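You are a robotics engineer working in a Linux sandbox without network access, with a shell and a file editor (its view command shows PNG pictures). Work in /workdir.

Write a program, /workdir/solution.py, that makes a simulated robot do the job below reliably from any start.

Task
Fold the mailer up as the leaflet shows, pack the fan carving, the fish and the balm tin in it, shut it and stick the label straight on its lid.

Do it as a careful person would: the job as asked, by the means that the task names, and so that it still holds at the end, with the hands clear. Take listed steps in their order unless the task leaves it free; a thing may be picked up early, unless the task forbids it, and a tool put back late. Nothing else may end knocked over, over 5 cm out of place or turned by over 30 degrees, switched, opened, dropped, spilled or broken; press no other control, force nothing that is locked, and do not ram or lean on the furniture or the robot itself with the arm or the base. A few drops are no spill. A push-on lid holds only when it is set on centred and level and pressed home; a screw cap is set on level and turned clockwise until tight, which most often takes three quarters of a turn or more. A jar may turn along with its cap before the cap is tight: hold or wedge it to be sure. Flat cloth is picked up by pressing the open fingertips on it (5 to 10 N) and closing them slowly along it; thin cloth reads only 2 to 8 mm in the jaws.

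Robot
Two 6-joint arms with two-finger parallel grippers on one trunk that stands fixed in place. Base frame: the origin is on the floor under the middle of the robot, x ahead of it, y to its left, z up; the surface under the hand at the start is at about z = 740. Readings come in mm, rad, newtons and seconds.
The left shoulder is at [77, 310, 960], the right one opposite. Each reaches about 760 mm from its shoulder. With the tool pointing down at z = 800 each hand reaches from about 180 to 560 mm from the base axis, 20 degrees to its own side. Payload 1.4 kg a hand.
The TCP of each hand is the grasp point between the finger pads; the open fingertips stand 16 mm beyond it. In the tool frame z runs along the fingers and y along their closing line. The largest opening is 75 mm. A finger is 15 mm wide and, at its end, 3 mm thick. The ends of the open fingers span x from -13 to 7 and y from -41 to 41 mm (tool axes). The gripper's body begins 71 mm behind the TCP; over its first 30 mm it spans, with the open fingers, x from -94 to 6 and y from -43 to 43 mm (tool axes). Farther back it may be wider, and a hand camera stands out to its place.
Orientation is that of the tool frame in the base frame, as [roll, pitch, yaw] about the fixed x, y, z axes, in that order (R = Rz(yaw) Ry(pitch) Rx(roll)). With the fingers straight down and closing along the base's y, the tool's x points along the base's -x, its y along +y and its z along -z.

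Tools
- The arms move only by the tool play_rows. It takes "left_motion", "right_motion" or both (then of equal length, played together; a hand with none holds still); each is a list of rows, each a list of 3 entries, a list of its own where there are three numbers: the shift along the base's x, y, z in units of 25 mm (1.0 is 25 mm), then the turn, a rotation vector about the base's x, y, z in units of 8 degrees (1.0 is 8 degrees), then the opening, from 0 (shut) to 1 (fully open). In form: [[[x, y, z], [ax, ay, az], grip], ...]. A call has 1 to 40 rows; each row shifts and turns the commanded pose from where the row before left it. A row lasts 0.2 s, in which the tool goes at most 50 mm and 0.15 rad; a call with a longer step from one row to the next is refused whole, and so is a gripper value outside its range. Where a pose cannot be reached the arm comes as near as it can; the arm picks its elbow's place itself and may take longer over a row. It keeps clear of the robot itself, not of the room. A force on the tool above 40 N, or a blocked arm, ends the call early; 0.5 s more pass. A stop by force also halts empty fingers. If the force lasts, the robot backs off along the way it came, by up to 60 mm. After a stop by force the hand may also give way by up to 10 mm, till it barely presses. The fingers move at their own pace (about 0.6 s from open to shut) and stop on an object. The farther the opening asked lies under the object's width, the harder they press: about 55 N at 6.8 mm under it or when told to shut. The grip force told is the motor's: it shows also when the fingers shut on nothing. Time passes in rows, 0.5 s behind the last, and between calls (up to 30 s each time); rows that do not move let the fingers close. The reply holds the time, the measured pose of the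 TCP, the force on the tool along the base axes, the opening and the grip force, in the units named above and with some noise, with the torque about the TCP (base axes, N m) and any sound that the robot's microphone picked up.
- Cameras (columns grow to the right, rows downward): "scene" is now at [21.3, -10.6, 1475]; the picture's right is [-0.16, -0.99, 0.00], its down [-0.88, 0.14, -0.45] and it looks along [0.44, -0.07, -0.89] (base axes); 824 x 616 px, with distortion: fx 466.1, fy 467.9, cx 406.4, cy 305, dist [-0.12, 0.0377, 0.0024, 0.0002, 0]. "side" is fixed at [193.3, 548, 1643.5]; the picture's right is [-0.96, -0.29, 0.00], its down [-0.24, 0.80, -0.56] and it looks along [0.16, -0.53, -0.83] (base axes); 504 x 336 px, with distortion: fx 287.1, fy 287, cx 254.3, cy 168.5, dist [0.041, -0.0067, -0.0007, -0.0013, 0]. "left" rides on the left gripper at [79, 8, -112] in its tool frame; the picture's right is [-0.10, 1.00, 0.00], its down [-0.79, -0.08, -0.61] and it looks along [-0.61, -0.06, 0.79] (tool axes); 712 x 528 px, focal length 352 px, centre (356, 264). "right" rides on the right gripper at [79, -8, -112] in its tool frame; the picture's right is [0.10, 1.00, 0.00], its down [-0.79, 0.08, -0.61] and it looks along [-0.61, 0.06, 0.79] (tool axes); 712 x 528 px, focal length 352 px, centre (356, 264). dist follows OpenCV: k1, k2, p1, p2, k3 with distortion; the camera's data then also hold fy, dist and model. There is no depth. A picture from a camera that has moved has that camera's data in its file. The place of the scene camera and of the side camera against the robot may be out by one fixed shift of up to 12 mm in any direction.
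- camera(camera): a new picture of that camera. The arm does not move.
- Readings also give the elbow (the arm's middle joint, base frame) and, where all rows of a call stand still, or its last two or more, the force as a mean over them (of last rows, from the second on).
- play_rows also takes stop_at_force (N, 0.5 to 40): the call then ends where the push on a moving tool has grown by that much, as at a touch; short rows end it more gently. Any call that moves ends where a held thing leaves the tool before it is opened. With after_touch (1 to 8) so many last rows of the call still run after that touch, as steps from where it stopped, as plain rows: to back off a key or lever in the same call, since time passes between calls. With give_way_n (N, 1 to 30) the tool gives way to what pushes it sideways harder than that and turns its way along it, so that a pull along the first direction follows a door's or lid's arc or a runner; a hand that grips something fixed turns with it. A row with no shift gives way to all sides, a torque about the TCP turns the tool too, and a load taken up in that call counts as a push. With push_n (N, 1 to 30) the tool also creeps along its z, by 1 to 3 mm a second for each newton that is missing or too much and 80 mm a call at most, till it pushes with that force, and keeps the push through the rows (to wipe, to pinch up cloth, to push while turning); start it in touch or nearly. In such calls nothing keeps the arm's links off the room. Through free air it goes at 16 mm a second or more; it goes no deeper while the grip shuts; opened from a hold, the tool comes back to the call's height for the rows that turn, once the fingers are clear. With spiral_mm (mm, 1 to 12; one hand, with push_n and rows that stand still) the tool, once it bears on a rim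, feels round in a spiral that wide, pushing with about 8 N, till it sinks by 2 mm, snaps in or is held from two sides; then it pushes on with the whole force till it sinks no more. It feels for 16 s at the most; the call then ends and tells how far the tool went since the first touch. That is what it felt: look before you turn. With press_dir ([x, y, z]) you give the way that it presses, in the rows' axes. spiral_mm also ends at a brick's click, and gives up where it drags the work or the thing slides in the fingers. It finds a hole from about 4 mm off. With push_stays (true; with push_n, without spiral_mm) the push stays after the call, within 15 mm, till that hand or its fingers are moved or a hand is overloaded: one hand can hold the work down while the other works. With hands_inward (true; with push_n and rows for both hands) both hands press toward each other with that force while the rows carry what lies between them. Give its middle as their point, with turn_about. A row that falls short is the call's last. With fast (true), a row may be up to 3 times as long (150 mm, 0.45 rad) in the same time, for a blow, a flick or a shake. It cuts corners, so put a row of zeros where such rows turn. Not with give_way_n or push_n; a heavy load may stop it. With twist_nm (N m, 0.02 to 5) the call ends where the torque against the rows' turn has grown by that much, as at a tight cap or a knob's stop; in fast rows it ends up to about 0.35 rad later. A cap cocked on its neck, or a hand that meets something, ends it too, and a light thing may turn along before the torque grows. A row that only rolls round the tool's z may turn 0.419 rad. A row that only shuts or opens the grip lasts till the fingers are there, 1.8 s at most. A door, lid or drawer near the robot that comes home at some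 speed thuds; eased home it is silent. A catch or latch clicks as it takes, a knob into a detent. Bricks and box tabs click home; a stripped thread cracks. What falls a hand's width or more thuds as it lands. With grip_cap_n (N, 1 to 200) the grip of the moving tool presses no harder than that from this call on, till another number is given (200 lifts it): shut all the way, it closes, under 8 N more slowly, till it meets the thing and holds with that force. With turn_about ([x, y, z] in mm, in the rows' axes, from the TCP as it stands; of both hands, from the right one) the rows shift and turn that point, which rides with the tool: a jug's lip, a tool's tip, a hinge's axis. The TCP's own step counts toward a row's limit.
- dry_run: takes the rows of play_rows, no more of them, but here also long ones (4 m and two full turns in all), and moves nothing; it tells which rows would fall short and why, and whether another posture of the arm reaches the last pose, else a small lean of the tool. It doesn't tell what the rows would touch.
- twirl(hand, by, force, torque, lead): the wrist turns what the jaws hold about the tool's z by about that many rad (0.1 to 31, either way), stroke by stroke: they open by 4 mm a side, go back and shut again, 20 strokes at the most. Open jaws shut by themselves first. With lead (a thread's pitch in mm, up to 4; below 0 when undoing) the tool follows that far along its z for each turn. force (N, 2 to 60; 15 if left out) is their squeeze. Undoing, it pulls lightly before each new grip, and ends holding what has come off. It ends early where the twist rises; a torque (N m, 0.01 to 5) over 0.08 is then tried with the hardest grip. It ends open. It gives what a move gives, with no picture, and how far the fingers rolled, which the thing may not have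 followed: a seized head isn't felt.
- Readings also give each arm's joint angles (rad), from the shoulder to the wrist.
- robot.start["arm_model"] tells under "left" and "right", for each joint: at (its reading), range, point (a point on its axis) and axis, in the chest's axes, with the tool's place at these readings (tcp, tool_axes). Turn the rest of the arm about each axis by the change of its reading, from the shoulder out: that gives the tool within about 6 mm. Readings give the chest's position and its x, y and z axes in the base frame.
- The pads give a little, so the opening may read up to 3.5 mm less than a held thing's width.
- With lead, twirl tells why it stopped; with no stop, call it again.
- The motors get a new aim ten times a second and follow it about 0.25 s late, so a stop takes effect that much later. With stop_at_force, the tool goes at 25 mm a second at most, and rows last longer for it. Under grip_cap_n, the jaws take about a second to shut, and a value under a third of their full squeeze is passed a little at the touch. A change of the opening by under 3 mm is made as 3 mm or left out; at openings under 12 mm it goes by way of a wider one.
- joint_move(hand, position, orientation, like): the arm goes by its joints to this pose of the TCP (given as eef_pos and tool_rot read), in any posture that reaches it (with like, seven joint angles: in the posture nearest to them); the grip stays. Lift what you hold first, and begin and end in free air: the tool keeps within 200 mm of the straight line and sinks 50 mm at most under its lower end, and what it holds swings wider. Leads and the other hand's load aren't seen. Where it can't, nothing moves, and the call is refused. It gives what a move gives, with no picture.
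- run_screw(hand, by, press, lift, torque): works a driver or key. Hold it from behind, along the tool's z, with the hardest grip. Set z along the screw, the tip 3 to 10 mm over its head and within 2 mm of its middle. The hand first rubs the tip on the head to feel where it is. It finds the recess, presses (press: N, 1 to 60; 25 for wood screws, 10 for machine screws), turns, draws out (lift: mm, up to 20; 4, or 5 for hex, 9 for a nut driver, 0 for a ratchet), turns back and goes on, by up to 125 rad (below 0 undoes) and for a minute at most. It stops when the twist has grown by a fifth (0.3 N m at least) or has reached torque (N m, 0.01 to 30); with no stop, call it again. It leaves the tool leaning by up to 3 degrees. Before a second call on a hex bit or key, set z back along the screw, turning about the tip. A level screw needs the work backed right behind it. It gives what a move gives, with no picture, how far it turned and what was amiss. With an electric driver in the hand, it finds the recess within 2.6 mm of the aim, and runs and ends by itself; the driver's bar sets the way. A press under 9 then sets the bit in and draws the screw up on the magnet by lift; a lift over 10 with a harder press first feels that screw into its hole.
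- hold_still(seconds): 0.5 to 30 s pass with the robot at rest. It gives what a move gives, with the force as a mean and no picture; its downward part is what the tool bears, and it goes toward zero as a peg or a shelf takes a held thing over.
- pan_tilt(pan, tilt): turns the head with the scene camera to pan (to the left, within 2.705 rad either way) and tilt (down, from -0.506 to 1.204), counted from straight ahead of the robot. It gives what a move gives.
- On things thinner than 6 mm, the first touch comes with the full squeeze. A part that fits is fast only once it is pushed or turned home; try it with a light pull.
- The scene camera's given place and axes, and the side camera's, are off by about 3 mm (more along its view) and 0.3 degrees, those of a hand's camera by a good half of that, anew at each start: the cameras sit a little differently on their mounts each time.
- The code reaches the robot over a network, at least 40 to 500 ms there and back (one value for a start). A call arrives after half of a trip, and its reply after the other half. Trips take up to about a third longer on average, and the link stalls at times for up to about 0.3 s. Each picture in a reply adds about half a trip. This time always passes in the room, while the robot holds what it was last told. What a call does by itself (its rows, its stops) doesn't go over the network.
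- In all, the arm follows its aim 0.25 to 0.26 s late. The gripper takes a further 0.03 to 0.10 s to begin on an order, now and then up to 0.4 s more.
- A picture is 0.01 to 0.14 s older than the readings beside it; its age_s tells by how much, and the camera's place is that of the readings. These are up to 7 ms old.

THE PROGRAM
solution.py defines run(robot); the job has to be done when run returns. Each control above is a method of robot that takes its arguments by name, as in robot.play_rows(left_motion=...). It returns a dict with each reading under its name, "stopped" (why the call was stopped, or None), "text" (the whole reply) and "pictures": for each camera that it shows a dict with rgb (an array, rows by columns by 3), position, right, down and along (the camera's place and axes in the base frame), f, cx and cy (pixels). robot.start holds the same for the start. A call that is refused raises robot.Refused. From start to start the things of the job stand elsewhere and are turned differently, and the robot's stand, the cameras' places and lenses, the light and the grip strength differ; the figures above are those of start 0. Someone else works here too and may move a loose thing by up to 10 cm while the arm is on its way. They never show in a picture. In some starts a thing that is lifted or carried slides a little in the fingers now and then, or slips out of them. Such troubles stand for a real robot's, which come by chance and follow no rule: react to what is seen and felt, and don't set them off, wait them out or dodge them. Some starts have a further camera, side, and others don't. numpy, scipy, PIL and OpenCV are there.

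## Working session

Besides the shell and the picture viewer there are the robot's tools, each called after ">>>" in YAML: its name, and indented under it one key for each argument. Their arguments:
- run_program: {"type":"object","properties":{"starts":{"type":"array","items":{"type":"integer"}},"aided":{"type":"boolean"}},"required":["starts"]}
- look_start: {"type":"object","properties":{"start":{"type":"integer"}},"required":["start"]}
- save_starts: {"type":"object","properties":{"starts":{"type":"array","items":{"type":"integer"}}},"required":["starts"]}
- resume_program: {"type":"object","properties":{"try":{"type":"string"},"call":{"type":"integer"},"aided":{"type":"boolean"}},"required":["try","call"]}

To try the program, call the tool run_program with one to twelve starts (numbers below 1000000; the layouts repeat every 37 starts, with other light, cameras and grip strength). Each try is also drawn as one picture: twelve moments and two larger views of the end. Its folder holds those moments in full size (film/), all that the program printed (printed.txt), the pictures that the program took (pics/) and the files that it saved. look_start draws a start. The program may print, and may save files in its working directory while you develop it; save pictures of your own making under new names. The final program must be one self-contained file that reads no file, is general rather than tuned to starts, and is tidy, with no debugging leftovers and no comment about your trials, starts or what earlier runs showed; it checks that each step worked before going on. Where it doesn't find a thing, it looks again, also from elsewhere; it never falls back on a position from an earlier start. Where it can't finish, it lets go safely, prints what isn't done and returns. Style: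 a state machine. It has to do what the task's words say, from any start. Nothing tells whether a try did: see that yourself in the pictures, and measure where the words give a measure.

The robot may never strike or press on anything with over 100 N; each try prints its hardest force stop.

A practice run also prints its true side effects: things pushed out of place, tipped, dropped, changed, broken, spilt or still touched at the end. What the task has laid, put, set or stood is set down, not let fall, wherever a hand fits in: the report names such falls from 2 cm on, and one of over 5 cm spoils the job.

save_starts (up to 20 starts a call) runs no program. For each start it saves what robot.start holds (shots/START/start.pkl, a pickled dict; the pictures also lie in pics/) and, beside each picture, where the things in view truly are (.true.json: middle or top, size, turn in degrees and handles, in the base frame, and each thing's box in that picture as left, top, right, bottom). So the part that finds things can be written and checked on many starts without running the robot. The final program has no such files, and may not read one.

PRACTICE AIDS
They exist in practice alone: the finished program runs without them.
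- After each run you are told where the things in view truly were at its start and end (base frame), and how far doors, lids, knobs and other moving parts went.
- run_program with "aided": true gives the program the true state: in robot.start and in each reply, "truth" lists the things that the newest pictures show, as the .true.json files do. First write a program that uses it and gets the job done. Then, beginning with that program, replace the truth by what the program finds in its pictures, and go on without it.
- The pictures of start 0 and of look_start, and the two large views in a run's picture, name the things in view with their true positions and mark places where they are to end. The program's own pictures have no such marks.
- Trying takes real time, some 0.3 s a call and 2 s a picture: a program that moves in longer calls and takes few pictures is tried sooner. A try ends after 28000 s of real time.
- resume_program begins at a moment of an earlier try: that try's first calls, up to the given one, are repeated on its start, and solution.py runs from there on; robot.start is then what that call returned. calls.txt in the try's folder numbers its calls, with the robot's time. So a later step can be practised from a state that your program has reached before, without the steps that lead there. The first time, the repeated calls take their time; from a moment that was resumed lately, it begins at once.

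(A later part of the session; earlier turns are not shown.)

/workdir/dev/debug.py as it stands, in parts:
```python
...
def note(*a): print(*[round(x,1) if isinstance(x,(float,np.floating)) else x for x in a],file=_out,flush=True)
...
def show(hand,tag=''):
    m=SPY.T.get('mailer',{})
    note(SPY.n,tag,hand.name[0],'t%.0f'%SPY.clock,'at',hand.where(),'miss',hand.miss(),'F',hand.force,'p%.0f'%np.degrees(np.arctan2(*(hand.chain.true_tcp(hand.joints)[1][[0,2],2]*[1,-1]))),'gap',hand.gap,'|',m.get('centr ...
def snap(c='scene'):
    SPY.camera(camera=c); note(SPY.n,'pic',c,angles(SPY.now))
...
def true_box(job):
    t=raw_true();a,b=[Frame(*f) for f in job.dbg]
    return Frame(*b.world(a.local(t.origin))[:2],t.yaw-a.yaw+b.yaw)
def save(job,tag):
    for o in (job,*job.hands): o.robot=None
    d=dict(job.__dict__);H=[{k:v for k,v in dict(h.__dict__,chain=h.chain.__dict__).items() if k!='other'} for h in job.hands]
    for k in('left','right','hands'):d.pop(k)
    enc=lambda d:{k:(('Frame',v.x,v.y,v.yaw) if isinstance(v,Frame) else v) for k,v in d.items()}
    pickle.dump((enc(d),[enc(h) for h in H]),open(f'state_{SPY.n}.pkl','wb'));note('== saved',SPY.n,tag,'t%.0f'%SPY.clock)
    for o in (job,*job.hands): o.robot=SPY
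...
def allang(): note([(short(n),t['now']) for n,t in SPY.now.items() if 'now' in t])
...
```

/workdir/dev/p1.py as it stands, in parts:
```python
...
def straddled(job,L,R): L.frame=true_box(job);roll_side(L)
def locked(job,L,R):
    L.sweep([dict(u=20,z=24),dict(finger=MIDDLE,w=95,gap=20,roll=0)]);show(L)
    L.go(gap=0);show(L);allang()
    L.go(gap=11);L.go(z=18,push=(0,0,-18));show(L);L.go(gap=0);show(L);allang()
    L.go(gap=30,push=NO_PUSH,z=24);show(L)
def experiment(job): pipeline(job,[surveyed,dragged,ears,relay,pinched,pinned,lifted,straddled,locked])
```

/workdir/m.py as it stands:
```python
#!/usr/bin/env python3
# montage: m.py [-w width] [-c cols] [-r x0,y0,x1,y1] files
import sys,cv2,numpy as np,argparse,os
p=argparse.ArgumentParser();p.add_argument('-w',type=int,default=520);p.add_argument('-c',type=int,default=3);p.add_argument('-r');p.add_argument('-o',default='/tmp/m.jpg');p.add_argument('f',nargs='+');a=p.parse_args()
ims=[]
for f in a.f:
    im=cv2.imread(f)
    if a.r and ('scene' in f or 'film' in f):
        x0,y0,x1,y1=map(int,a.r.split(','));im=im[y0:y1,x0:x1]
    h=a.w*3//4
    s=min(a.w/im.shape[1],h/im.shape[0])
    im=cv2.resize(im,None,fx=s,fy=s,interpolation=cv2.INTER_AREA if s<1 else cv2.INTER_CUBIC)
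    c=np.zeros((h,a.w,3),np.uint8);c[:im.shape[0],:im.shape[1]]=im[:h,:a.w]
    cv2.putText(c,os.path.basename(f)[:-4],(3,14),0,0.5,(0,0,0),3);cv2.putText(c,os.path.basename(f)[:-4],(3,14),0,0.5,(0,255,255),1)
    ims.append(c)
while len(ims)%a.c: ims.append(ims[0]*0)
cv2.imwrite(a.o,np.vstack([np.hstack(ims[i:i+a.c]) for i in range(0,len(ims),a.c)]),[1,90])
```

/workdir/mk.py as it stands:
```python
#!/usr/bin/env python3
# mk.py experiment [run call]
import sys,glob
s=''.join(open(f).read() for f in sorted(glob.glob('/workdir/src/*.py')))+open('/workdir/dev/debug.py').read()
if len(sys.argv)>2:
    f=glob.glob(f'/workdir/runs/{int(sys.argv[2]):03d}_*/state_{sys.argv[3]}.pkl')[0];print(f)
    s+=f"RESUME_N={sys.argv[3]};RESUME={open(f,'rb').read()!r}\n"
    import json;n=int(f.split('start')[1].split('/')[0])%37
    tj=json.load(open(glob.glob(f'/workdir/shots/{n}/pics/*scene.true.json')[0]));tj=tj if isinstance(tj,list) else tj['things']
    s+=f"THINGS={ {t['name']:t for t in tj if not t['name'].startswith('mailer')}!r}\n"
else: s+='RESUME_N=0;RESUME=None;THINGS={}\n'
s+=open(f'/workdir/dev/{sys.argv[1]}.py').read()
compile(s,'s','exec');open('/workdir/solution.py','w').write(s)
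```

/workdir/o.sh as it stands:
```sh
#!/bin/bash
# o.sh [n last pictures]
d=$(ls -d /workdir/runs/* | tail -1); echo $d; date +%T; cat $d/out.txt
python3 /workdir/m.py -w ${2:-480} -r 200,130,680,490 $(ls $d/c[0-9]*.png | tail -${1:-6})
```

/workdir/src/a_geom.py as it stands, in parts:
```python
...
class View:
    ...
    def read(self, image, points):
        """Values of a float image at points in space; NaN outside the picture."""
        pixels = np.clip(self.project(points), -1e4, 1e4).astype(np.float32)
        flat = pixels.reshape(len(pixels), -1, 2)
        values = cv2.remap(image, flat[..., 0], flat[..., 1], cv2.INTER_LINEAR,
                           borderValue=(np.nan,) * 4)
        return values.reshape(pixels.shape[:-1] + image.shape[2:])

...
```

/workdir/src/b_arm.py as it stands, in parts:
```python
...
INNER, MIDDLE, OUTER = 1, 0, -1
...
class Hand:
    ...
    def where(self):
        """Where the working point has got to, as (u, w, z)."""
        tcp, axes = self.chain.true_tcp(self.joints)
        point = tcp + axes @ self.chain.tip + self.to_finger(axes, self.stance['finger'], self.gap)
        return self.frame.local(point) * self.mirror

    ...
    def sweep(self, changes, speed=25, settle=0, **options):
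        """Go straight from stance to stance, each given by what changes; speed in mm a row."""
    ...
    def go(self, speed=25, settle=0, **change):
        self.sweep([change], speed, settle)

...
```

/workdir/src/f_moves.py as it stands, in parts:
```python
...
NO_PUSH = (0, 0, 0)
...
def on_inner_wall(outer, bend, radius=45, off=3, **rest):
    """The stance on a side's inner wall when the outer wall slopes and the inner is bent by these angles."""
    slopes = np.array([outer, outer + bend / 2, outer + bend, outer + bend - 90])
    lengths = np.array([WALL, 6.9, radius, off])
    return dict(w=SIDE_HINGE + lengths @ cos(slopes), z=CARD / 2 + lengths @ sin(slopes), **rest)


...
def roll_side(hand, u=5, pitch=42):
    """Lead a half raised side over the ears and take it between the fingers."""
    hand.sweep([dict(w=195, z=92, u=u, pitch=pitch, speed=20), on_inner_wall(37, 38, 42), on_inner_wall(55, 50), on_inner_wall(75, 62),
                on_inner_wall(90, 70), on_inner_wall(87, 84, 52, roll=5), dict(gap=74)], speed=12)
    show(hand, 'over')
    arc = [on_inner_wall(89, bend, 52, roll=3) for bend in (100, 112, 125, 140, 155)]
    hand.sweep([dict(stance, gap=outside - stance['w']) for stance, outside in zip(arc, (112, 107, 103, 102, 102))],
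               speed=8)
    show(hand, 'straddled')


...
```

```bash
cd /workdir; for d in $(ls -d runs/* | tail -2); do echo $d; grep -v -e table -e released -e ear90 -e "wall turned" $d/out.txt | sed 's/ at \[[^]]*\]//; s/ F \[[^]]*\]//' | cut -c1-150; done
```

```text
runs/050_start28
survey 8 [1.1 1.7 1.8 0.8 2.3 1.9 1.3 1.8] [-0.1  0.   0.4 -2.9  1.3  0.8] [-0.3 -6.7  3.4] [ 0. -0.  0.]
survey 8 [1.5 1.3 2.4 1.8 2.  2.  3.8 4.3] [-0.  -0.4  0.7  0.9 -1.2 -3.9] [14.9 -1.1  2.2] [0. 0. 0.]
== saved 64 surveyed t70
   box err [19.6  0.6] 3.0
[-2.  0. 16.] [-2.   0.  17.9]
   box err [ 8.3 -0.4] 2.1
[-2.   0.  15.9] [-2.   0.  18.4]
== saved 100 dragged t101
114 lifted r t118 miss [ 0.8  1.2 -3.3] p-0 gap 69.9 | [302.0, -123.0, 741.0] -88.0 0 Ri=71 Ro=2 Rt=15
   box err [-0.2  0. ] -0.1
124 lifted r t129 miss [-0.   4.2 -2.6] p-0 gap 60.3 | [302.0, -123.0, 741.0] -88.0 0 Rbe=64 Rt=1 Ri=35
130 ear165 r t136 miss [-1.3  2.6 -1. ] p-1 gap 20.0 | [302.0, -124.0, 741.0] -88.0 0 Rbe=172 Rt=1
132 ear done r t139 miss [ 0.2 -2.  -0.4] p-0 gap 20.0 | [302.0, -124.0, 741.0] -88.0 0 Rbe=90 Rt=1 Ri=35
   box err [ 0.4 -0.6] 0.2
146 lifted r t154 miss [ 1.7  2.4 -1.3] p-14 gap 59.9 | [303.0, -124.0, 741.0] -88.0 0 Rfe=67 Rt=1 Ri=35
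152 ear165 r t162 miss [-1.8  2.  -0.2] p-16 gap 20.4 | [303.0, -124.0, 741.0] -88.0 0 Rfe=172 Rt=1
154 ear done r t164 miss [ 0.5 -0.7 -0.9] p-14 gap 20.4 | [303.0, -124.0, 741.0] -88.0 0 Rfe=88 Rt=1 Ri=35
   box err [ 0.8 -1. ] 0.1
170 lifted l t186 miss [ 1.   8.8 -4.2] p1 gap 69.9 | [303.0, -124.0, 741.0] -88.0 0 Li=21 Rbe=90 Lt=56 Rt=1 Rfe=88
   box err [0.  0.2] 0.0
180 lifted l t197 miss [ 2.6 -8.4 -7.7] p1 gap 59.6 | [305.0, -122.0, 741.0] -89.0 0 Rbe=90 Lbe=14 Rt=1 Lt=30 Rfe=88
186 ear165 l t204 miss [-1.8  2.7  1.8] p1 gap 20.4 | [305.0, -122.0, 741.0] -89.0 0 Lbe=167 Rbe=90 Rt=1 Lt=30 Rfe=88
188 ear done l t207 miss [ 0.6 -1.6  1.7] p1 gap 20.4 | [305.0, -122.0, 741.0] -89.0 0 Rbe=90 Lbe=86 Rt=1 Lt=30 Li=6 Rfe=88
   box err [1.8 1.6] -1.0
202 lifted l t222 miss [ 1.6  2.8 -2.8] p-13 gap 60.7 | [305.0, -122.0, 741.0] -89.0 0 Lfe=63 Rfe=88 Rbe=90 Rt=1 Lt=30 Li=6
208 ear165 l t229 miss [-1.4  1.7  1.9] p-15 gap 20.4 | [305.0, -122.0, 741.0] -89.0 0 Lfe=167 Rfe=88 Rbe=90 Rt=1 Lt=30 Ri=35
210 ear done l t232 miss [ 0.  -2.4  0.8] p-14 gap 20.0 | [305.0, -122.0, 741.0] -89.0 0 Lfe=86 Rfe=88 Rbe=90 Rt=1 Lt=30 Li=6
   box err [2.2 2. ] -1.0
215 pic scene Lfe=86 Ri=35 Lt=30 Li=6 Rt=1 Rfe=88 Rbe=90
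== saved 215 ears t237
221 ear gripped l t244 miss [-1.1  0.5  2.3] p6 gap 2.2 | [305.0, -122.0, 741.0] -88.0 0 Lbe=90 Ri=35 Lt=30 Rt=1 Li=6
233 ear gripped r t257 miss [-0.8 -0.  -0.3] p3 gap 2.2 | [331.0, -113.0, 742.0] -91.0 0 Rbe=91 Lbe=90 B=41 Lt=30 Rt=1 Li=6
== saved 241 relay t264
257 front90 l t290 miss [-4.1  5.   2.4] p-1 gap 20.4 | [363.0, -103.0, 742.0] -92.0 0 Rbe=89 Lfe=85 F=80 B=44 Rfe=88 Rt=1 Ri=34
261 front pinched l t293 miss [-0.1 -0.3  2.4] p1 gap 2.2 | [358.0, -105.0, 742.0] -90.0 0 Rbe=90 Lfe=85 F=89 Rfe=88 B=43 Rt=1 Lbe=86
== saved 261 pinched t293
267 pin r t298 miss [0.8 1.1 1.7] p53 gap 2.2 | [358.0, -106.0, 742.0] -90.0 0 Rbe=91 Lfe=85 Rfe=88 F=89 Rt=1 B=88 Lbe=86
271  r t301 miss [0.6 0.7 2. ] p53 gap 2.2 | [357.0, -105.0, 742.0] -90.0 0 Rbe=91 Rfe=88 Rt=1 B=88 Ri=34 F=89 Lfe=85
== saved 271 pinned t301
275 pinched l t309 miss [ 0.4 -1.   2.7] p15 gap 2.2 | [357.0, -105.0, 742.0] -89.0 0 Rbe=91 Li=12 Rfe=88 Lt=39 Rt=1 Lo=3 B=88 Ri=34
277 lifted l t313 miss [-3.8  1.2  0.3] p27 gap 2.2 | [354.0, -103.0, 744.0] -87.0 1 Rbe=93 Li=4 Rfe=90 Ro=1 Lt=21 Rt=1 B=88 Lfe=88
281 let go l t317 miss [-1.6  3.4 -1.6] p30 gap 0.0 | [354.0, -103.0, 742.0] -88.0 1 Rbe=92 Rfe=89 Ro=1 Li=8 Rt=1 B=88 Ri=34 F=89 Lt=31
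282 pic scene Rbe=92 Rfe=89 Ro=1 Li=8 Rt=1 B=88 Ri=34 F=89
== saved 282 lifted t317
284 over l t324 miss [1.2 2.5 3.5] p43 gap 74.0 | [354.0, -103.0, 742.0] -88.0 0 Rbe=92 Li=11 Rfe=89 Lt=45 Ro=1 Lo=86 Lfe=89 Lbe=89 Rt=1
286 straddled l t327 miss [  7.5 -14.6  11.4] p44 gap 34.8 | [354.0, -104.0, 741.0] -88.0 0 Rbe=92 Li=55 Lt=97 Lo=89 Rfe=89 Lfe=90 Lbe=90 Ro=1 F=89 B=
== saved 286 straddled t327
288  l t329 miss [  9.1 -24.7  11. ] p44 gap 19.2 | [357.0, -92.0, 741.0] -91.0 0 Rbe=87 Li=55 Lo=89 Lt=98 Lbe=90 Rfe=87 Lfe=90 B=88 Rt=1
290  l t330 miss [  7.7 -14.9   7.7] p44 gap 0.0 | [357.0, -92.0, 741.0] -91.0 0 Li=59 Rbe=87 Lo=89 Lt=96 Lbe=90 Lfe=89 Rfe=87 B=88 Rt=1
[('Li', 58.9), ('Rbe', 86.9), ('Lo', 89.0), ('Lt', 96.5), ('Lbe', 89.5), ('Lfe', 89.4), ('Rfe', 86.7), ('Ro', 0.4), ('B', 87.9), ('Rt', 0.9)]
294  l t332 miss [  6.1 -19.2   4.9] p43 gap 10.4 | [358.0, -90.0, 741.0] -92.0 0 Rbe=86 Li=56 Lo=89 Lbe=90 Lt=98 Lfe=89 Rfe=86 B=88 Rt=1
296  l t333 miss [  2.9 -14.9  -0.2] p42 gap 0.0 | [358.0, -89.0, 741.0] -92.0 0 Li=58 Rbe=85 Lo=89 Lbe=90 Lfe=89 Lt=97 Rfe=86 B=88 Rt=1
[('Li', 57.6), ('Rbe', 85.2), ('Lo', 89.1), ('Lbe', 89.5), ('Lfe', 89.4), ('Lt', 97.4), ('Rfe', 85.6), ('Ro', 0.4), ('B', 87.9), ('Rt', 0.9)]
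298  l t334 miss [  5.5 -19.6   7.7] p43 gap 29.6 | [361.0, -80.0, 743.0] -94.0 1 Rbe=82 Li=60 Lo=89 Lt=96 Lfe=89 Lbe=90 Rfe=83 Ro=1 F=85 B=88
== saved 298 locked t334
runs/050_start5
survey 8 [2.  1.9 3.2 1.8 2.5 2.3 1.5 3.2] [-0.5 -0.5  2.1  1.5  3.1 -2.3] [18.7 -6.3  0.6] [-0. -0.  0.]
survey 8 [1.9 1.7 1.  1.1 2.5 1.6 2.4 2.5] [-0.2 -0.6  1.5  0.3  0.1  0.8] [13.1 -3.1  4.4] [0. 0. 0.]
== saved 64 surveyed t91
   box err [ 9.4 -0.1] 1.0
[-2.   0.  14.9] [-2.   0.  18.8]
== saved 82 dragged t115
  NEAR 92 right feeder 4 step 3/4 finger
  NEAR 92 right label 8 step 3/4 finger
  NEAR 94 right feeder -5 step 3/5 finger
  NEAR 94 right label 3 step 3/5 finger
  NEAR 96 right feeder 0 step 1/20 finger
  NEAR 96 right label 6 step 0/20 finger
96 lifted r t135 miss [-0.   1.5 -4.2] p0 gap 70.0 | [310.0, -18.0, 741.0] -89.0 0 
   box err [ 0.3 -0.4] -0.1
106 lifted r t149 miss [-1.3  6.5 -4.3] p0 gap 60.2 | [310.0, -18.0, 741.0] -89.0 0 Rbe=61
112 ear165 r t158 miss [-1.3  3.4  0.2] p-0 gap 20.4 | [310.0, -18.0, 741.0] -89.0 0 Rbe=171
114 ear done r t161 miss [-0.4 -0.3 -0.7] p0 gap 20.4 | [310.0, -18.0, 741.0] -89.0 0 Rbe=88
   box err [ 0.5 -0.4] -0.3
128 lifted r t180 miss [ 0.9  3.4 -2.8] p-13 gap 60.5 | [310.0, -19.0, 741.0] -89.0 0 Rfe=66
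134 ear165 r t189 miss [-1.9  2.8  0.3] p-16 gap 19.6 | [310.0, -19.0, 741.0] -89.0 0 Rfe=172
136 ear done r t192 miss [-1.2 -0.2 -0.1] p-14 gap 19.6 | [310.0, -19.0, 741.0] -89.0 0 Rfe=89
   box err [ 0.5 -1. ] -0.2
  NEAR 148 left tray 12 step 3/4 finger
  NEAR 150 left tray 7 step 3/5 finger
  NEAR 152 left tray 8 step 0/20 finger
152 lifted l t217 miss [-0.2 10.5 -4. ] p0 gap 70.3 | [310.0, -19.0, 742.0] -89.0 0 Li=18 Rbe=88 Lt=56 Lo=1 Rfe=89
   box err [0.3 0.4] -0.0
162 lifted l t231 miss [-2.4  6.4 -5.9] p-1 gap 60.5 | [314.0, -16.0, 742.0] -91.0 0 Lbe=58 Rbe=88 Lt=30 Li=4 Rfe=89
168 ear165 l t240 miss [-1.3  2.6  0.4] p0 gap 20.4 | [314.0, -16.0, 742.0] -91.0 0 Lbe=168 Rbe=88 Rfe=89 Lt=30
170 ear done l t243 miss [ 0.6 -0.1 -0.5] p0 gap 20.4 | [314.0, -16.0, 742.0] -91.0 0 Rbe=88 Lbe=87 Lt=30 Li=4 Rfe=89
   box err [3.8 3. ] -1.6
184 lifted l t262 miss [ 1.2  3.8 -3.9] p-14 gap 59.9 | [314.0, -16.0, 741.0] -91.0 0 Lfe=63 Rfe=89 Rbe=88 Lt=30 Li=4
190 ear165 l t271 miss [-1.4  3.2  1.1] p-16 gap 19.9 | [314.0, -15.0, 741.0] -91.0 0 Lfe=169 Rfe=89 Rbe=88 Lt=30
192 ear done l t274 miss [ 1.3 -1.  -0.1] p-14 gap 19.9 | [314.0, -15.0, 741.0] -91.0 0 Lfe=88 Rfe=89 Rbe=88 Lt=30 Li=4
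   box err [4.4 3.6] -1.3
197 pic scene Lfe=88 Lt=30 Li=4 Rfe=89 Rbe=88
== saved 197 ears t280
203 ear gripped l t289 miss [-1.5  1.3  0. ] p6 gap 2.0 | [315.0, -13.0, 742.0] -90.0 0 Lbe=90 Lt=30 Li=4
215 ear gripped r t305 miss [-1.9  1.9  1.7] p3 gap 2.2 | [341.0, -6.0, 742.0] -91.0 0 Lbe=90 Rbe=90 B=41 Lt=30 Li=4
== saved 223 relay t314
239 front90 l t344 miss [-5.5  4.9 -0.1] p-1 gap 20.4 | [366.0, 1.0, 742.0] -92.0 0 Rbe=89 Lfe=88 F=81 Rfe=89 B=44 Lbe=88
243 front pinched l t348 miss [-1.9  2.  -0.6] p1 gap 2.2 | [363.0, -1.0, 742.0] -91.0 0 Rbe=90 Lfe=88 F=89 Rfe=89 B=44 Lbe=88
== saved 243 pinched t348
249 pin r t354 miss [1.6 0.6 4.2] p53 gap 2.2 | [364.0, -1.0, 742.0] -90.0 1 Rbe=91 Lfe=88 Rfe=89 F=90 Lbe=88 B=87
253  r t359 miss [ 2.1 -0.1  4.1] p54 gap 2.0 | [364.0, 0.0, 742.0] -90.0 0 Rbe=91 Rfe=90 B=87 F=90 Lfe=88
== saved 253 pinned t359
  NEAR 257 left tray 12 step 5/9 finger
257 pinched l t366 miss [-2.4 -1.4  0.3] p14 gap 2.2 | [363.0, 0.0, 742.0] -89.0 0 Rbe=91 Li=12 Rfe=90 Lt=40 Lo=2 B=86 Lfe=88
259 lifted l t371 miss [-3.3  4.2 -1.8] p27 gap 2.2 | [360.0, 2.0, 744.0] -87.0 1 Rbe=94 Li=4 Rfe=92 Ro=2 Lt=26 B=86 Lfe=88
263 let go l t376 miss [-1.   3.2 -3.8] p31 gap 0.0 | [360.0, 2.0, 743.0] -88.0 1 Rbe=93 Rfe=92 Ro=2 Li=6 B=86 F=90 Lt=31
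264 pic scene Rbe=93 Rfe=92 Ro=2 Li=6 B=86 F=90 Lt=31
== saved 264 lifted t376
266 over l t383 miss [3.4 2.5 1.3] p43 gap 73.6 | [361.0, 1.0, 742.0] -88.0 0 Li=9 Rbe=92 Rfe=91 Lt=45 Ro=1 Lo=87 Lfe=89 Lbe=89
268 straddled l t387 miss [  6.4 -15.1   7. ] p44 gap 33.9 | [361.0, 1.0, 741.0] -88.0 0 Rbe=92 Li=63 Lo=89 Lt=89 Rfe=90 Lfe=90 Lbe=89 Ro=1 F=90 B=86
== saved 268 straddled t387
270  l t388 miss [ 11.1 -21.9   9.9] p45 gap 19.3 | [368.0, 14.0, 741.0] -94.0 0 Li=59 Rbe=85 Lo=89 Lt=97 Lbe=90 Lfe=90 Rfe=85 B=86 F=90
272  l t390 miss [  7.7 -11.6   5.7] p44 gap 0.0 | [368.0, 14.0, 742.0] -93.0 0 Li=64 Rbe=85 Lo=89 Lt=95 Lbe=89 Lfe=90 Rfe=83 B=86
[('Li', 63.9), ('Rbe', 85.0), ('Lo', 89.1), ('Lt', 94.8), ('Lbe', 89.4), ('Lfe', 89.5), ('Rfe', 83.3), ('Ro', 0.3), ('Rt', 0.3), ('B', 86.2)]
276  l t394 miss [  4.3 -19.3   5.3] p45 gap 10.1 | [370.0, 15.0, 741.0] -95.0 0 Li=58 Rbe=84 Lo=89 Lt=96 Lfe=89 Lbe=89 Rfe=83 F=85 B=86
278  l t395 miss [  4.7 -15.3   3.3] p44 gap 0.0 | [370.0, 16.0, 741.0] -95.0 0 Li=57 Rbe=84 Lo=89 Lfe=89 Lt=95 Lbe=89 Rfe=83 F=85
[('Li', 57.4), ('Rbe', 83.7), ('Lo', 89.0), ('Lfe', 89.4), ('Lt', 95.2), ('Lbe', 89.4), ('Rfe', 82.8), ('Ro', 0.3), ('Rt', 0.3), ('F', 85.1)]
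280  l t397 miss [  7.5 -24.5  10.3] p45 gap 29.4 | [369.0, 27.0, 744.0] -95.0 2 Rbe=81 Li=56 Lo=89 Rfe=80 Lt=93 Ro=2 Lbe=89 Lfe=89 B=86 F=85
== saved 280 locked t397
```

```bash
cd /workdir && python3 - <<'E'
s=open('src/f_moves.py').read()
s=s.replace("(112, 107, 103, 102, 102)","(116, 116, 114, 106, 102)")
open('src/f_moves.py','w').write(s)
s=open('dev/p1.py').read()
i=s.index('def locked');j=s.index('def experiment')
s=s[:i]+'''def locked(job,L,R):
    for g in (28,22,16,11,0):
        L.sweep([dict(finger=MIDDLE,w=min(101-g/2,95),gap=g,roll=0,z=26)]);show(L,g);allang();note(L.reply['left_finger_force'])
    save(job,'squeezed')
    L.go(gap=30,push=NO_PUSH);show(L)
'''+s[j:]
open('dev/p1.py','w').write(s)
s=open('mk.py').read()
s=s.replace("f'/workdir/runs/{int(sys.argv[2]):03d}_*/state_{sys.argv[3]}.pkl'","f'/workdir/runs/{int(sys.argv[2]):03d}_start{(sys.argv[4:] or [chr(42)])[0]}/state_{sys.argv[3]}.pkl'")
open('mk.py','w').write(s)
E
./mk.py p1 50 282 28
```

```text
/workdir/runs/050_start28/state_282.pkl
```

>>> resume_program:
  try: "050_start28"
  call: 282
  aided: true

```text
start 28: the program ran to its end; ended at 335 s after 16 calls; force stops 0; side effects: parcel right back ear is still touched; parcel left inner is still touched; picture: runs/051_start28/film.png
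truly, at the start (base frame, mm): mailer middle [341.0, -122.0, 741.0], turned -86.0 degrees; fan carving middle [563.0, 209.0, 757.0], turned -92.0 degrees; mailer inside top [345.0, -122.0, 743.0], turned -86.0 degrees; fish middle [483.0, 213.0, 757.0], turned -92.0 degrees; balm tin middle [403.0, 215.0, 757.0], turned -92.0 degrees; label middle [462.0, -435.0, 815.0], turned -90.0 degrees; mailer front wall middle [243.0, -130.0, 741.0], turned to 0.0 degrees (shut 90.0, open 0.0); mailer back wall middle [439.0, -115.0, 741.0], turned to -0.0 degrees (shut 90.0, open 0.0); mailer right outer wall middle [351.0, -257.0, 741.0], turned to 0.0 degrees (shut 90.0, open 0.0); mailer left outer wall middle [331.0, 12.0, 741.0], turned to 0.0 degrees (shut 90.0, open 0.0); yellow duster middle [308.0, 366.0, 758.0], its own corners [[218.0, 404.0, 741.0], [199.0, 359.0, 741.0], [398.0, 365.0, 741.0], [348.0, 435.0, 743.0]], 31% lying open; mailer right front ear middle [253.0, -252.0, 741.0], turned to -0.0 degrees (shut 90.0, open 0.0); mailer left front ear middle [235.0, -7.0, 741.0], turned to -0.0 degrees (shut 90.0, open 0.0); mailer right back ear middle [446.0, -238.0, 741.0], turned to 0.0 degrees (shut 90.0, open 0.0); mailer left back ear middle [428.0, 7.0, 741.0], turned to 0.0 degrees (shut 90.0, open 0.0); mailer right wall top middle [354.0, -297.0, 741.0], turned to 0.0 degrees (shut 90.0, open 0.0)
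truly, at the end (base frame, mm): mailer middle [355.0, -94.0, 741.0], turned -90.0 degrees; fan carving middle [563.0, 209.0, 757.0], turned -92.0 degrees; mailer inside top [359.0, -94.0, 743.0], turned -90.0 degrees; fish middle [483.0, 213.0, 757.0], turned -92.0 degrees; balm tin middle [403.0, 215.0, 757.0], turned -92.0 degrees; label middle [462.0, -435.0, 815.0], turned -90.0 degrees; mailer right back ear middle [390.0, -190.0, 778.0], turned to 88.1 degrees (shut 90.0, open 0.0); mailer left inner wall middle [355.0, -19.0, 782.0], turned to 53.1 degrees (shut 90.0, open 0.0); mailer left wall top middle [355.0, 2.0, 814.0], turned to 98.1 degrees (shut 90.0, open 0.0); mailer left outer wall middle [355.0, 5.0, 778.0], turned to 89.0 degrees (shut 90.0, open 0.0); mailer left front ear middle [320.0, 1.0, 777.0], turned to 89.5 degrees (shut 90.0, open 0.0); mailer right front ear middle [321.0, -190.0, 777.0], turned to 87.3 degrees (shut 90.0, open 0.0); mailer left back ear middle [390.0, 1.0, 778.0], turned to 89.5 degrees (shut 90.0, open 0.0); mailer right outer wall middle [356.0, -229.0, 742.0], turned to 0.5 degrees (shut 90.0, open 0.0); mailer front wall middle [293.0, -94.0, 778.0], turned to 89.3 degrees (shut 90.0, open 0.0); mailer back wall middle [418.0, -94.0, 778.0], turned to 87.9 degrees (shut 90.0, open 0.0)
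truly, parts that move: mailer front wall turns from 90 (shut) to 0 (open) degrees: 0 at the start, 0 to 89.4 on the way, 89.3 at the end; mailer back wall turns from 90 (shut) to 0 (open) degrees: -0 at the start, -0 to 88.5 on the way, 87.9 at the end; mailer right outer wall turns from 90 (shut) to 0 (open) degrees: 0 at the start, 0 to 11.1 on the way, 0.5 at the end; mailer left outer wall turns from 90 (shut) to 0 (open) degrees: 0 at the start, 0 to 89.1 on the way, 89 at the end; mailer right front ear turns from 90 (shut) to 0 (open) degrees: -0 at the start, -0 to 172 on the way, 87.3 at the end; mailer left front ear turns from 90 (shut) to 0 (open) degrees: -0 at the start, -0 to 167.4 on the way, 89.5 at the end; mailer right back ear turns from 90 (shut) to 0 (open) degrees: 0 at the start, 0 to 172 on the way, 88.1 at the end; mailer left back ear turns from 90 (shut) to 0 (open) degrees: 0 at the start, 0 to 167.3 on the way, 89.5 at the end
```

```bash
cd /workdir && ./o.sh 4 2>/dev/null
```

```text
/workdir/runs/051_start28
12:37:52
284 over l t324 at [ 6.2 49.6 94. ] miss [1.2 2.8 3.2] F [-2.1  5.4  1.2] p43 gap 74.0 | [354.0, -103.0, 742.0] -88.0 0 Rbe=92 Li=11 Rfe=89 Lt=45 Ro=1 Lo=86 Lfe=89 Lbe=89 Rt=1
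  NEAR 286 left card 7 step 9/11 finger left inner
286 straddled l t327 at [13.8 53.8 42.7] miss [  8.8 -13.5  12.1] F [ 0.7 -3.9  5.1] p45 gap 34.0 | [354.0, -104.0, 741.0] -88.0 0 Rbe=92 Li=55 Lt=98 Lo=89 Rfe=88 Lfe=90 Lbe=90 Ro=1 F=89 B=88
== saved 286 straddled t327
288 28 l t329 at [14.3 58.5 41.8] miss [  9.3 -28.5  15.8] F [-1.3 -9.3  5.7] p45 gap 27.4 | [354.0, -104.0, 741.0] -88.0 0 Rbe=92 Li=53 Lt=98 Lo=89 Lfe=90 Rfe=88 Lbe=90 Ro=1 F=89 B=88
[('Rbe', 91.6), ('Li', 52.7), ('Lt', 98.2), ('Lo', 89.0), ('Lfe', 89.5), ('Rfe', 88.5), ('Lbe', 89.5), ('Ro', 0.6), ('F', 89.4), ('B', 88.0)]
0.0
290 22 l t330 at [14.3 61.2 40.9] miss [  9.3 -28.8  14.9] F [-1.1 -8.9  4.7] p45 gap 21.8 | [354.0, -104.0, 741.0] -88.0 0 Rbe=92 Li=53 Lt=98 Lo=89 Lfe=90 Lbe=90 Rfe=88 F=89 B=88
[('Rbe', 91.6), ('Li', 52.9), ('Lt', 98.2), ('Lo', 89.0), ('Lfe', 89.5), ('Lbe', 89.5), ('Rfe', 88.4), ('Ro', 0.5), ('F', 89.4), ('B', 88.0)]
0.1
292 16 l t331 at [14.  64.2 40.1] miss [  9.  -28.8  14.1] F [-0.1 -9.   4.8] p45 gap 15.2 | [354.0, -104.0, 741.0] -88.0 0 Rbe=92 Li=53 Lt=98 Lo=89 Lfe=90 Lbe=90 Rfe=88 F=89 B=88
[('Rbe', 91.5), ('Li', 53.1), ('Lt', 98.2), ('Lo', 89.0), ('Lfe', 89.5), ('Lbe', 89.5), ('Rfe', 88.4), ('Ro', 0.5), ('F', 89.4), ('B', 88.0)]
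0.0
294 11 l t332 at [13.6 66.4 39.6] miss [  8.6 -28.6  13.6] F [-0.3 -9.3  2.6] p45 gap 10.4 | [354.0, -103.0, 741.0] -89.0 0 Li=53 Rbe=92 Lt=98 Lo=89 Lfe=90 Lbe=90 Rfe=88 F=89 B=88
[('Li', 53.0), ('Rbe', 91.5), ('Lt', 98.2), ('Lo', 89.0), ('Lfe', 89.5), ('Lbe', 89.5), ('Rfe', 88.3), ('Ro', 0.5), ('F', 89.4), ('B', 88.0)]
0.0
296 0 l t334 at [13.2 71.8 37.4] miss [  8.2 -23.2  11.4] F [ 0.4 -5.1  2.6] p44 gap 0.0 | [354.0, -103.0, 741.0] -89.0 0 Li=54 Rbe=91 Lo=89 Lt=98 Lfe=90 Lbe=90 Rfe=88 F=89 Rt=1
[('Li', 54.3), ('Rbe', 91.4), ('Lo', 89.1), ('Lt', 98.2), ('Lfe', 89.5), ('Lbe', 89.5), ('Rfe', 88.2), ('Ro', 0.5), ('F', 89.4), ('Rt', 0.9)]
35.1
== saved 296 squeezed t334
298  l t335 at [15.9 66.5 40.8] miss [ 10.9 -28.5  14.8] F [ 2.3 -9.4  1.6] p45 gap 29.2 | [355.0, -94.0, 741.0] -90.0 0 Rbe=88 Li=53 Lt=98 Lo=89 Lfe=90 Rfe=87 Lbe=90 F=89 B=88
== saved 298 locked t335
```

```bash
cd /workdir && cat > dev/x7.py <<'E'
def experiment(job):
    L,R=job.hands;hand=L;L.frame=true_box(job);u=5;pitch=42
    hand.sweep([dict(w=195, z=92, u=u, pitch=pitch, speed=20), on_inner_wall(37, 38, 42), on_inner_wall(55, 50), on_inner_wall(75, 62),
                on_inner_wall(90, 70), on_inner_wall(87, 84, 52, roll=5), dict(gap=74)], speed=12)
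    show(L);note(L.stance);snap('left')
E
grep -n "finger=INNER" src/f_moves.py
```

```text
99:    hand.sweep([dict(u=-138, gap=74, finger=INNER, speed=25), dict(z=22, speed=14)]
```

```bash
cd /workdir && cat > dev/x7.py <<'E'
def experiment(job):
    L,R=job.hands
    snap('left');snap('right')
    u,w,z=L.where();L.go(u=u,w=w,z=z);show(L);allang()
    L.go(w=w-12,z=z+10);show(L);allang()
    L.go(w=w-25,z=z+30);show(L);allang()
    L.go(z=130);show(L);allang();snap('left')
E
./mk.py x7 51 296
```

```text
/workdir/runs/051_start28/state_296.pkl
```

>>> resume_program:
  try: "051_start28"
  call: 296
  aided: true

```text
start 28: the program ran to its end; ended at 339 s after 11 calls; force stops 0; side effects: parcel right back ear is still touched; parcel right front ear is still touched; picture: runs/052_start28/film.png
truly, at the start (base frame, mm): mailer middle [341.0, -122.0, 741.0], turned -86.0 degrees; fan carving middle [563.0, 209.0, 757.0], turned -92.0 degrees; mailer inside top [345.0, -122.0, 743.0], turned -86.0 degrees; fish middle [483.0, 213.0, 757.0], turned -92.0 degrees; balm tin middle [403.0, 215.0, 757.0], turned -92.0 degrees; label middle [462.0, -435.0, 815.0], turned -90.0 degrees; mailer front wall middle [243.0, -130.0, 741.0], turned to 0.0 degrees (shut 90.0, open 0.0); mailer back wall middle [439.0, -115.0, 741.0], turned to -0.0 degrees (shut 90.0, open 0.0); mailer right outer wall middle [351.0, -257.0, 741.0], turned to 0.0 degrees (shut 90.0, open 0.0); mailer left outer wall middle [331.0, 12.0, 741.0], turned to 0.0 degrees (shut 90.0, open 0.0); yellow duster middle [308.0, 366.0, 758.0], its own corners [[218.0, 404.0, 741.0], [199.0, 359.0, 741.0], [398.0, 365.0, 741.0], [348.0, 435.0, 743.0]], 31% lying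 open; mailer right front ear middle [253.0, -252.0, 741.0], turned to -0.0 degrees (shut 90.0, open 0.0); mailer left front ear middle [235.0, -7.0, 741.0], turned to -0.0 degrees (shut 90.0, open 0.0); mailer right back ear middle [446.0, -238.0, 741.0], turned to 0.0 degrees (shut 90.0, open 0.0); mailer left back ear middle [428.0, 7.0, 741.0], turned to 0.0 degrees (shut 90.0, open 0.0); mailer right wall top middle [354.0, -297.0, 741.0], turned to 0.0 degrees (shut 90.0, open 0.0)
truly, at the end (base frame, mm): mailer middle [354.0, -103.0, 741.0], turned -89.0 degrees; fan carving middle [563.0, 209.0, 757.0], turned -92.0 degrees; mailer inside top [358.0, -103.0, 743.0], turned -89.0 degrees; fish middle [483.0, 213.0, 757.0], turned -92.0 degrees; balm tin middle [403.0, 215.0, 757.0], turned -92.0 degrees; label middle [462.0, -435.0, 815.0], turned -90.0 degrees; mailer right back ear middle [392.0, -197.0, 778.0], turned to 91.4 degrees (shut 90.0, open 0.0); mailer right front ear middle [322.0, -200.0, 777.0], turned to 88.3 degrees (shut 90.0, open 0.0); mailer right outer wall middle [358.0, -238.0, 742.0], turned to 0.5 degrees (shut 90.0, open 0.0); mailer lid middle [420.0, -102.0, 874.0], turned to -0.2 degrees (shut 90.0, open 0.0); mailer left inner wall middle [351.0, 14.0, 829.0], turned to 28.9 degrees (shut 90.0, open 0.0); mailer left lid wing middle [417.0, 13.0, 874.0], turned to 0.0 degrees (shut 90.0, open 0.0); mailer right wall top middle [359.0, -278.0, 742.0], turned to 0.9 degrees (shut 90.0, open 0.0); mailer right lid wing middle [423.0, -216.0, 874.0], turned to 0.1 degrees (shut 90.0, open 0.0); mailer back wall middle [417.0, -102.0, 778.0], turned to 88.0 degrees (shut 90.0, open 0.0); mailer tuck flap middle [424.0, -101.0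, 967.0], turned to -0.0 degrees (shut 90.0, open 0.0)
truly, parts that move: mailer front wall turns from 90 (shut) to 0 (open) degrees: 0 at the start, 0 to 89.4 on the way, 89.4 at the end; mailer back wall turns from 90 (shut) to 0 (open) degrees: -0 at the start, -0 to 88.1 on the way, 88 at the end; mailer right outer wall turns from 90 (shut) to 0 (open) degrees: 0 at the start, 0 to 0.8 on the way, 0.5 at the end; mailer left outer wall turns from 90 (shut) to 0 (open) degrees: 0 at the start, 0 to 89.1 on the way, 77.2 at the end; mailer right front ear turns from 90 (shut) to 0 (open) degrees: -0 at the start, -0 to 89 on the way, 88.3 at the end; mailer left front ear turns from 90 (shut) to 0 (open) degrees: -0 at the start, -0 to 89.5 on the way, 88.6 at the end; mailer right back ear turns from 90 (shut) to 0 (open) degrees: 0 at the start, 0 to 92.1 on the way, 91.4 at the end; mailer left back ear turns from 90 (shut) to 0 (open) degrees: 0 at the start, 0 to 89.5 on the way, 88.3 at the end
```

```bash
cd /workdir && ./o.sh 3 600
```

```text
/workdir/runs/052_start28
12:40:19
297 pic left Li=54 Rbe=91 Lo=89 Lt=98 Lfe=90 Lbe=90 Rfe=88 F=89 Rt=1
298 pic right Li=54 Rbe=91 Lo=89 Lt=98 Lfe=90 Lbe=90 Rfe=88 F=89 Rt=1
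300  l t335 at [15.  63.3 41.9] miss [ 1.8 -8.5  4.5] F [-1.1  3.   1.8] p42 gap 0.0 | [354.0, -103.0, 741.0] -89.0 0 Li=46 Rbe=91 Lt=97 Lo=89 Lbe=90 Lfe=90 Rfe=88 F=89 B=88
[('Li', 46.2), ('Rbe', 91.4), ('Lt', 96.7), ('Lo', 88.8), ('Lbe', 89.5), ('Lfe', 89.5), ('Rfe', 88.3), ('Ro', 0.5), ('F', 89.4), ('B', 88.0)]
302  l t336 at [15.9 53.9 52.3] miss [ 2.7 -5.9  4.9] F [-1.8  3.8  2.1] p43 gap 0.0 | [354.0, -103.0, 741.0] -89.0 0 Li=42 Rbe=91 Lt=85 Lo=87 Rfe=88 Lbe=89 Lfe=89 B=88 F=89
[('Li', 41.8), ('Rbe', 91.4), ('Lt', 85.3), ('Lo', 87.1), ('Rfe', 88.3), ('Lbe', 89.3), ('Lfe', 89.3), ('Ro', 0.5), ('B', 88.0), ('F', 89.4)]
304  l t337 at [15.5 44.8 71.3] miss [ 2.3 -2.1  3.9] F [ 0.4  0.1 -2.2] p43 gap 0.0 | [354.0, -103.0, 741.0] -89.0 0 Rbe=91 Li=36 Rfe=88 Lt=75 Lbe=88 Lo=77 Lfe=89 B=88 F=89
[('Rbe', 91.4), ('Li', 35.6), ('Rfe', 88.2), ('Ro', 0.5), ('Lt', 75.3), ('Lbe', 88.3), ('Lo', 77.3), ('Lfe', 88.6), ('B', 88.0), ('F', 89.4)]
306  l t339 at [ 14.9  45.4 132.4] miss [ 1.7 -1.4  2.4] F [ 0.6  0.1 -2. ] p43 gap 0.0 | [354.0, -103.0, 741.0] -89.0 0 Rbe=91 Rfe=88 Li=29 Rt=1 B=88
[('Rbe', 91.4), ('Rfe', 88.3), ('Ro', 0.5), ('L', -0.2), ('Li', 28.9), ('Lw', 0.0), ('Rt', 0.9), ('Rw', 0.1), ('B', 88.0), ('tuck flap', -0.0)]
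307 pic left Rbe=91 Rfe=88 Li=29 Rt=1 B=88
```

View /tmp/m.jpg

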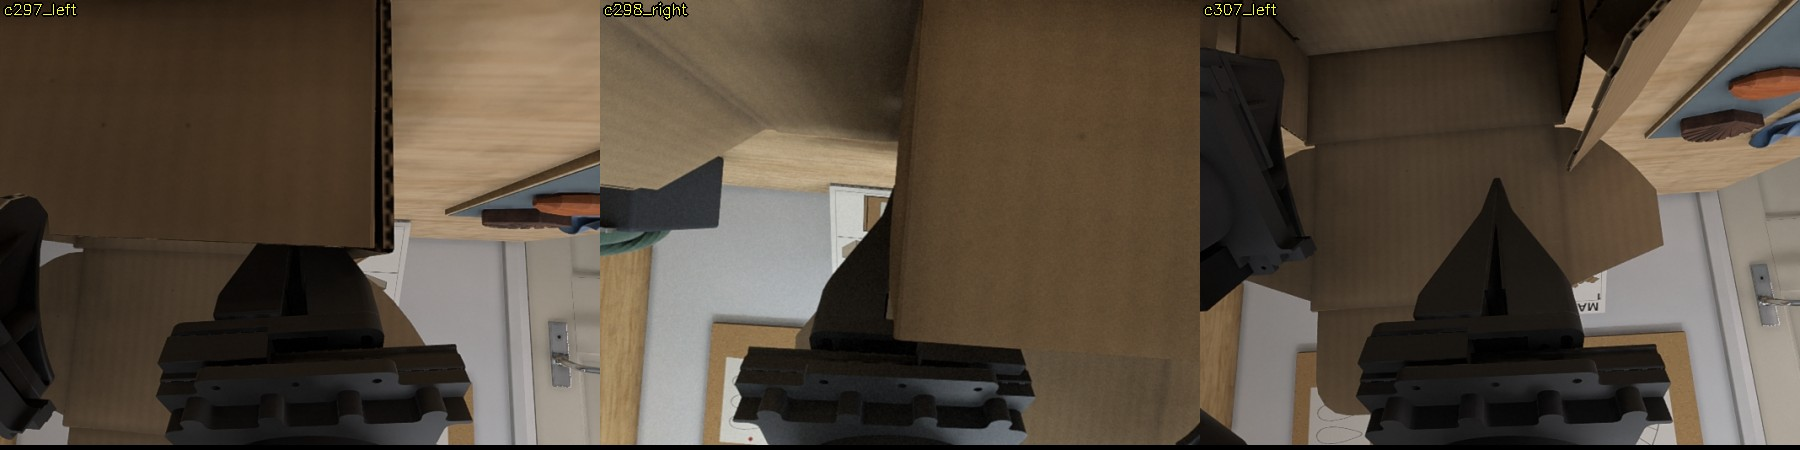

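```bash
cd /workdir && sed -i 's/dict(w=195, z=92, u=u, pitch=pitch, speed=20)/dict(w=195, z=92, u=u, pitch=pitch, finger=INNER, speed=20)/' src/f_moves.py && ./mk.py p1 50 282 28
```

```text
/workdir/runs/050_start28/state_282.pkl
```

>>> resume_program:
  try: "050_start28"
  call: 282
  aided: true

```text
start 28: the program ran to its end; ended at 337 s after 20 calls; force stops 0; side effects: parcel right back ear is still touched; parcel right front ear is still touched; picture: runs/053_start28/film.png
truly, at the start (base frame, mm): mailer middle [341.0, -122.0, 741.0], turned -86.0 degrees; fan carving middle [563.0, 209.0, 757.0], turned -92.0 degrees; mailer inside top [345.0, -122.0, 743.0], turned -86.0 degrees; fish middle [483.0, 213.0, 757.0], turned -92.0 degrees; balm tin middle [403.0, 215.0, 757.0], turned -92.0 degrees; label middle [462.0, -435.0, 815.0], turned -90.0 degrees; mailer front wall middle [243.0, -130.0, 741.0], turned to 0.0 degrees (shut 90.0, open 0.0); mailer back wall middle [439.0, -115.0, 741.0], turned to -0.0 degrees (shut 90.0, open 0.0); mailer right outer wall middle [351.0, -257.0, 741.0], turned to 0.0 degrees (shut 90.0, open 0.0); mailer left outer wall middle [331.0, 12.0, 741.0], turned to 0.0 degrees (shut 90.0, open 0.0); yellow duster middle [308.0, 366.0, 758.0], its own corners [[218.0, 404.0, 741.0], [199.0, 359.0, 741.0], [398.0, 365.0, 741.0], [348.0, 435.0, 743.0]], 31% lying open; mailer right front ear middle [253.0, -252.0, 741.0], turned to -0.0 degrees (shut 90.0, open 0.0); mailer left front ear middle [235.0, -7.0, 741.0], turned to -0.0 degrees (shut 90.0, open 0.0); mailer right back ear middle [446.0, -238.0, 741.0], turned to 0.0 degrees (shut 90.0, open 0.0); mailer left back ear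 middle [428.0, 7.0, 741.0], turned to 0.0 degrees (shut 90.0, open 0.0); mailer right wall top middle [354.0, -297.0, 741.0], turned to 0.0 degrees (shut 90.0, open 0.0)
truly, at the end (base frame, mm): mailer middle [354.0, -104.0, 742.0], turned -88.0 degrees; fan carving middle [563.0, 209.0, 757.0], turned -92.0 degrees; mailer inside top [358.0, -104.0, 743.0], turned -88.0 degrees; fish middle [483.0, 213.0, 757.0], turned -92.0 degrees; balm tin middle [403.0, 215.0, 757.0], turned -92.0 degrees; label middle [462.0, -435.0, 815.0], turned -90.0 degrees; mailer left inner wall middle [352.0, -14.0, 781.0], turned to 106.6 degrees (shut 90.0, open 0.0); mailer left outer wall middle [351.0, -5.0, 778.0], turned to 89.7 degrees (shut 90.0, open 0.0); mailer right back ear middle [393.0, -197.0, 778.0], turned to 91.8 degrees (shut 90.0, open 0.0); mailer left front ear middle [313.0, -10.0, 780.0], turned to 89.8 degrees (shut 90.0, open 0.0); mailer left wall top middle [352.0, -9.0, 816.0], turned to 69.8 degrees (shut 90.0, open 0.0); mailer left back ear middle [387.0, -8.0, 778.0], turned to 89.5 degrees (shut 90.0, open 0.0); mailer right front ear middle [319.0, -201.0, 780.0], turned to 88.0 degrees (shut 90.0, open 0.0); mailer right outer wall middle [359.0, -239.0, 742.0], turned to 0.4 degrees (shut 90.0, open 0.0); mailer right wall top middle [360.0, -279.0, 742.0], turned to 0.9 degrees (shut 90.0, open 0.0); mailer right lid wing middle [427.0, -216.0, 874.0], turned to 0.1 degrees (shut 90.0, open 0.0)
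truly, parts that move: mailer front wall turns from 90 (shut) to 0 (open) degrees: 0 at the start, 0 to 89.3 on the way, 89.3 at the end; mailer back wall turns from 90 (shut) to 0 (open) degrees: -0 at the start, -0 to 88.1 on the way, 88.1 at the end; mailer right outer wall turns from 90 (shut) to 0 (open) degrees: 0 at the start, 0 to 0.8 on the way, 0.4 at the end; mailer left outer wall turns from 90 (shut) to 0 (open) degrees: 0 at the start, 0 to 90.3 on the way, 89.7 at the end; mailer right front ear turns from 90 (shut) to 0 (open) degrees: -0 at the start, -0 to 89 on the way, 88 at the end; mailer left front ear turns from 90 (shut) to 0 (open) degrees: -0 at the start, -0 to 90 on the way, 89.8 at the end; mailer right back ear turns from 90 (shut) to 0 (open) degrees: 0 at the start, 0 to 92.1 on the way, 91.8 at the end; mailer left back ear turns from 90 (shut) to 0 (open) degrees: 0 at the start, 0 to 90 on the way, 89.5 at the end
```

```bash
cd /workdir && ./o.sh 4 2>/dev/null
```

```text
/workdir/runs/053_start28
12:42:47
286 over l t326 at [ 7.1 43.6 94.9] miss [ 2.1 -3.2  4.1] F [ 2.2 -4.9  0.6] p43 gap 73.6 | [354.0, -103.0, 742.0] -88.0 0 Rbe=92 Li=17 Lt=67 Rfe=89 Ro=1 Lo=83 Lfe=89 Lbe=89 Rt=1
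288 straddled l t329 at [ 9.2 64.9 36.7] miss [ 4.2 -2.3  6.1] F [-1.7  0.8  5.9] p43 gap 34.8 | [354.0, -104.0, 742.0] -88.0 0 Li=47 Rbe=92 Lo=90 Lt=100 Lfe=90 Lbe=90 Rfe=89 Ro=1 Rt=1
== saved 288 straddled t329
290 28 l t330 at [ 8.8 84.2 31.6] miss [ 3.8 -2.8  5.6] F [-2.2  4.1  3.8] p43 gap 27.8 | [354.0, -104.0, 742.0] -88.0 0 Li=57 Lo=90 Rbe=92 Lt=100 Lfe=90 Lbe=90 Rfe=89 Ro=1 Rt=1
[('Li', 57.1), ('Lo', 90.3), ('Rbe', 91.8), ('Lt', 99.6), ('Lfe', 89.9), ('Lbe', 89.9), ('Rfe', 88.7), ('Ro', 0.7), ('Rt', 0.9), ('Rw', 0.1)]
1.4
  STOP 292 stopped in row 1 (left hand): the held thing left the tool; the commanded pose is now the measured one
294 22 l t333 at [ 8.8 87.  31.2] miss [ 3.8 -3.   5.2] F [-3.8  8.2  8.9] p43 gap 20.0 | [354.0, -104.0, 741.0] -88.0 0 Li=79 Lo=90 Rbe=92 Lt=86 Lfe=90 Lbe=90 Rfe=89 Ro=1 Rt=1
[('Li', 78.7), ('Lo', 90.3), ('Rbe', 91.8), ('Lt', 86.3), ('Lfe', 90.0), ('Lbe', 90.0), ('Rfe', 88.7), ('Ro', 0.7), ('Rt', 0.9), ('Rw', 0.1)]
38.0
296 16 l t334 at [10.3 89.2 31.6] miss [ 5.3 -3.8  5.6] F [ 0.2 -1.   7. ] p43 gap 18.9 | [354.0, -104.0, 741.0] -88.0 0 Li=84 Lo=90 Rbe=92 Lt=83 Lfe=90 Lbe=90 Rfe=89 Ro=1 Rt=1
[('Li', 84.1), ('Lo', 90.1), ('Rbe', 91.9), ('Lt', 82.7), ('Lfe', 89.7), ('Lbe', 89.7), ('Rfe', 88.7), ('Ro', 0.7), ('Rt', 0.9), ('Rw', 0.1)]
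25.2
298 11 l t335 at [10.5 90.9 31.8] miss [ 5.5 -4.1  5.8] F [-3.6  3.   5.7] p44 gap 14.8 | [354.0, -104.0, 741.0] -88.0 0 Li=97 Lo=90 Rbe=92 Lt=74 Lfe=90 Lbe=90 Rfe=89 Ro=1 Rt=1
[('Li', 97.4), ('Lo', 90.3), ('Rbe', 91.9), ('Lt', 73.9), ('Lfe', 90.0), ('Lbe', 90.0), ('Rfe', 88.8), ('Ro', 0.6), ('Rt', 0.9), ('Rw', 0.1)]
30.8
300 0 l t336 at [10.5 91.3 31.7] miss [ 5.5 -3.7  5.7] F [-4.9  5.6  8.3] p44 gap 13.7 | [354.0, -104.0, 741.0] -88.0 0 Li=100 Lo=90 Rbe=92 Lt=72 Lfe=90 Lbe=90 Rfe=89 Ro=1 Rt=1
[('Li', 100.1), ('Lo', 90.3), ('Rbe', 91.9), ('Lt', 72.4), ('Lfe', 90.0), ('Lbe', 90.0), ('Rfe', 88.8), ('Ro', 0.6), ('Rt', 0.9), ('Rw', 0.1)]
50.6
== saved 300 squeezed t336
302  l t337 at [ 7.1 91.8 29.3] miss [ 2.1 -3.2  3.3] F [-0.3  0.1  2.3] p42 gap 30.3 | [354.0, -104.0, 742.0] -88.0 0 Li=107 Lo=90 Rbe=92 Lfe=90 Lt=70 Lbe=90 Rfe=88 Rt=1
== saved 302 locked t337
```

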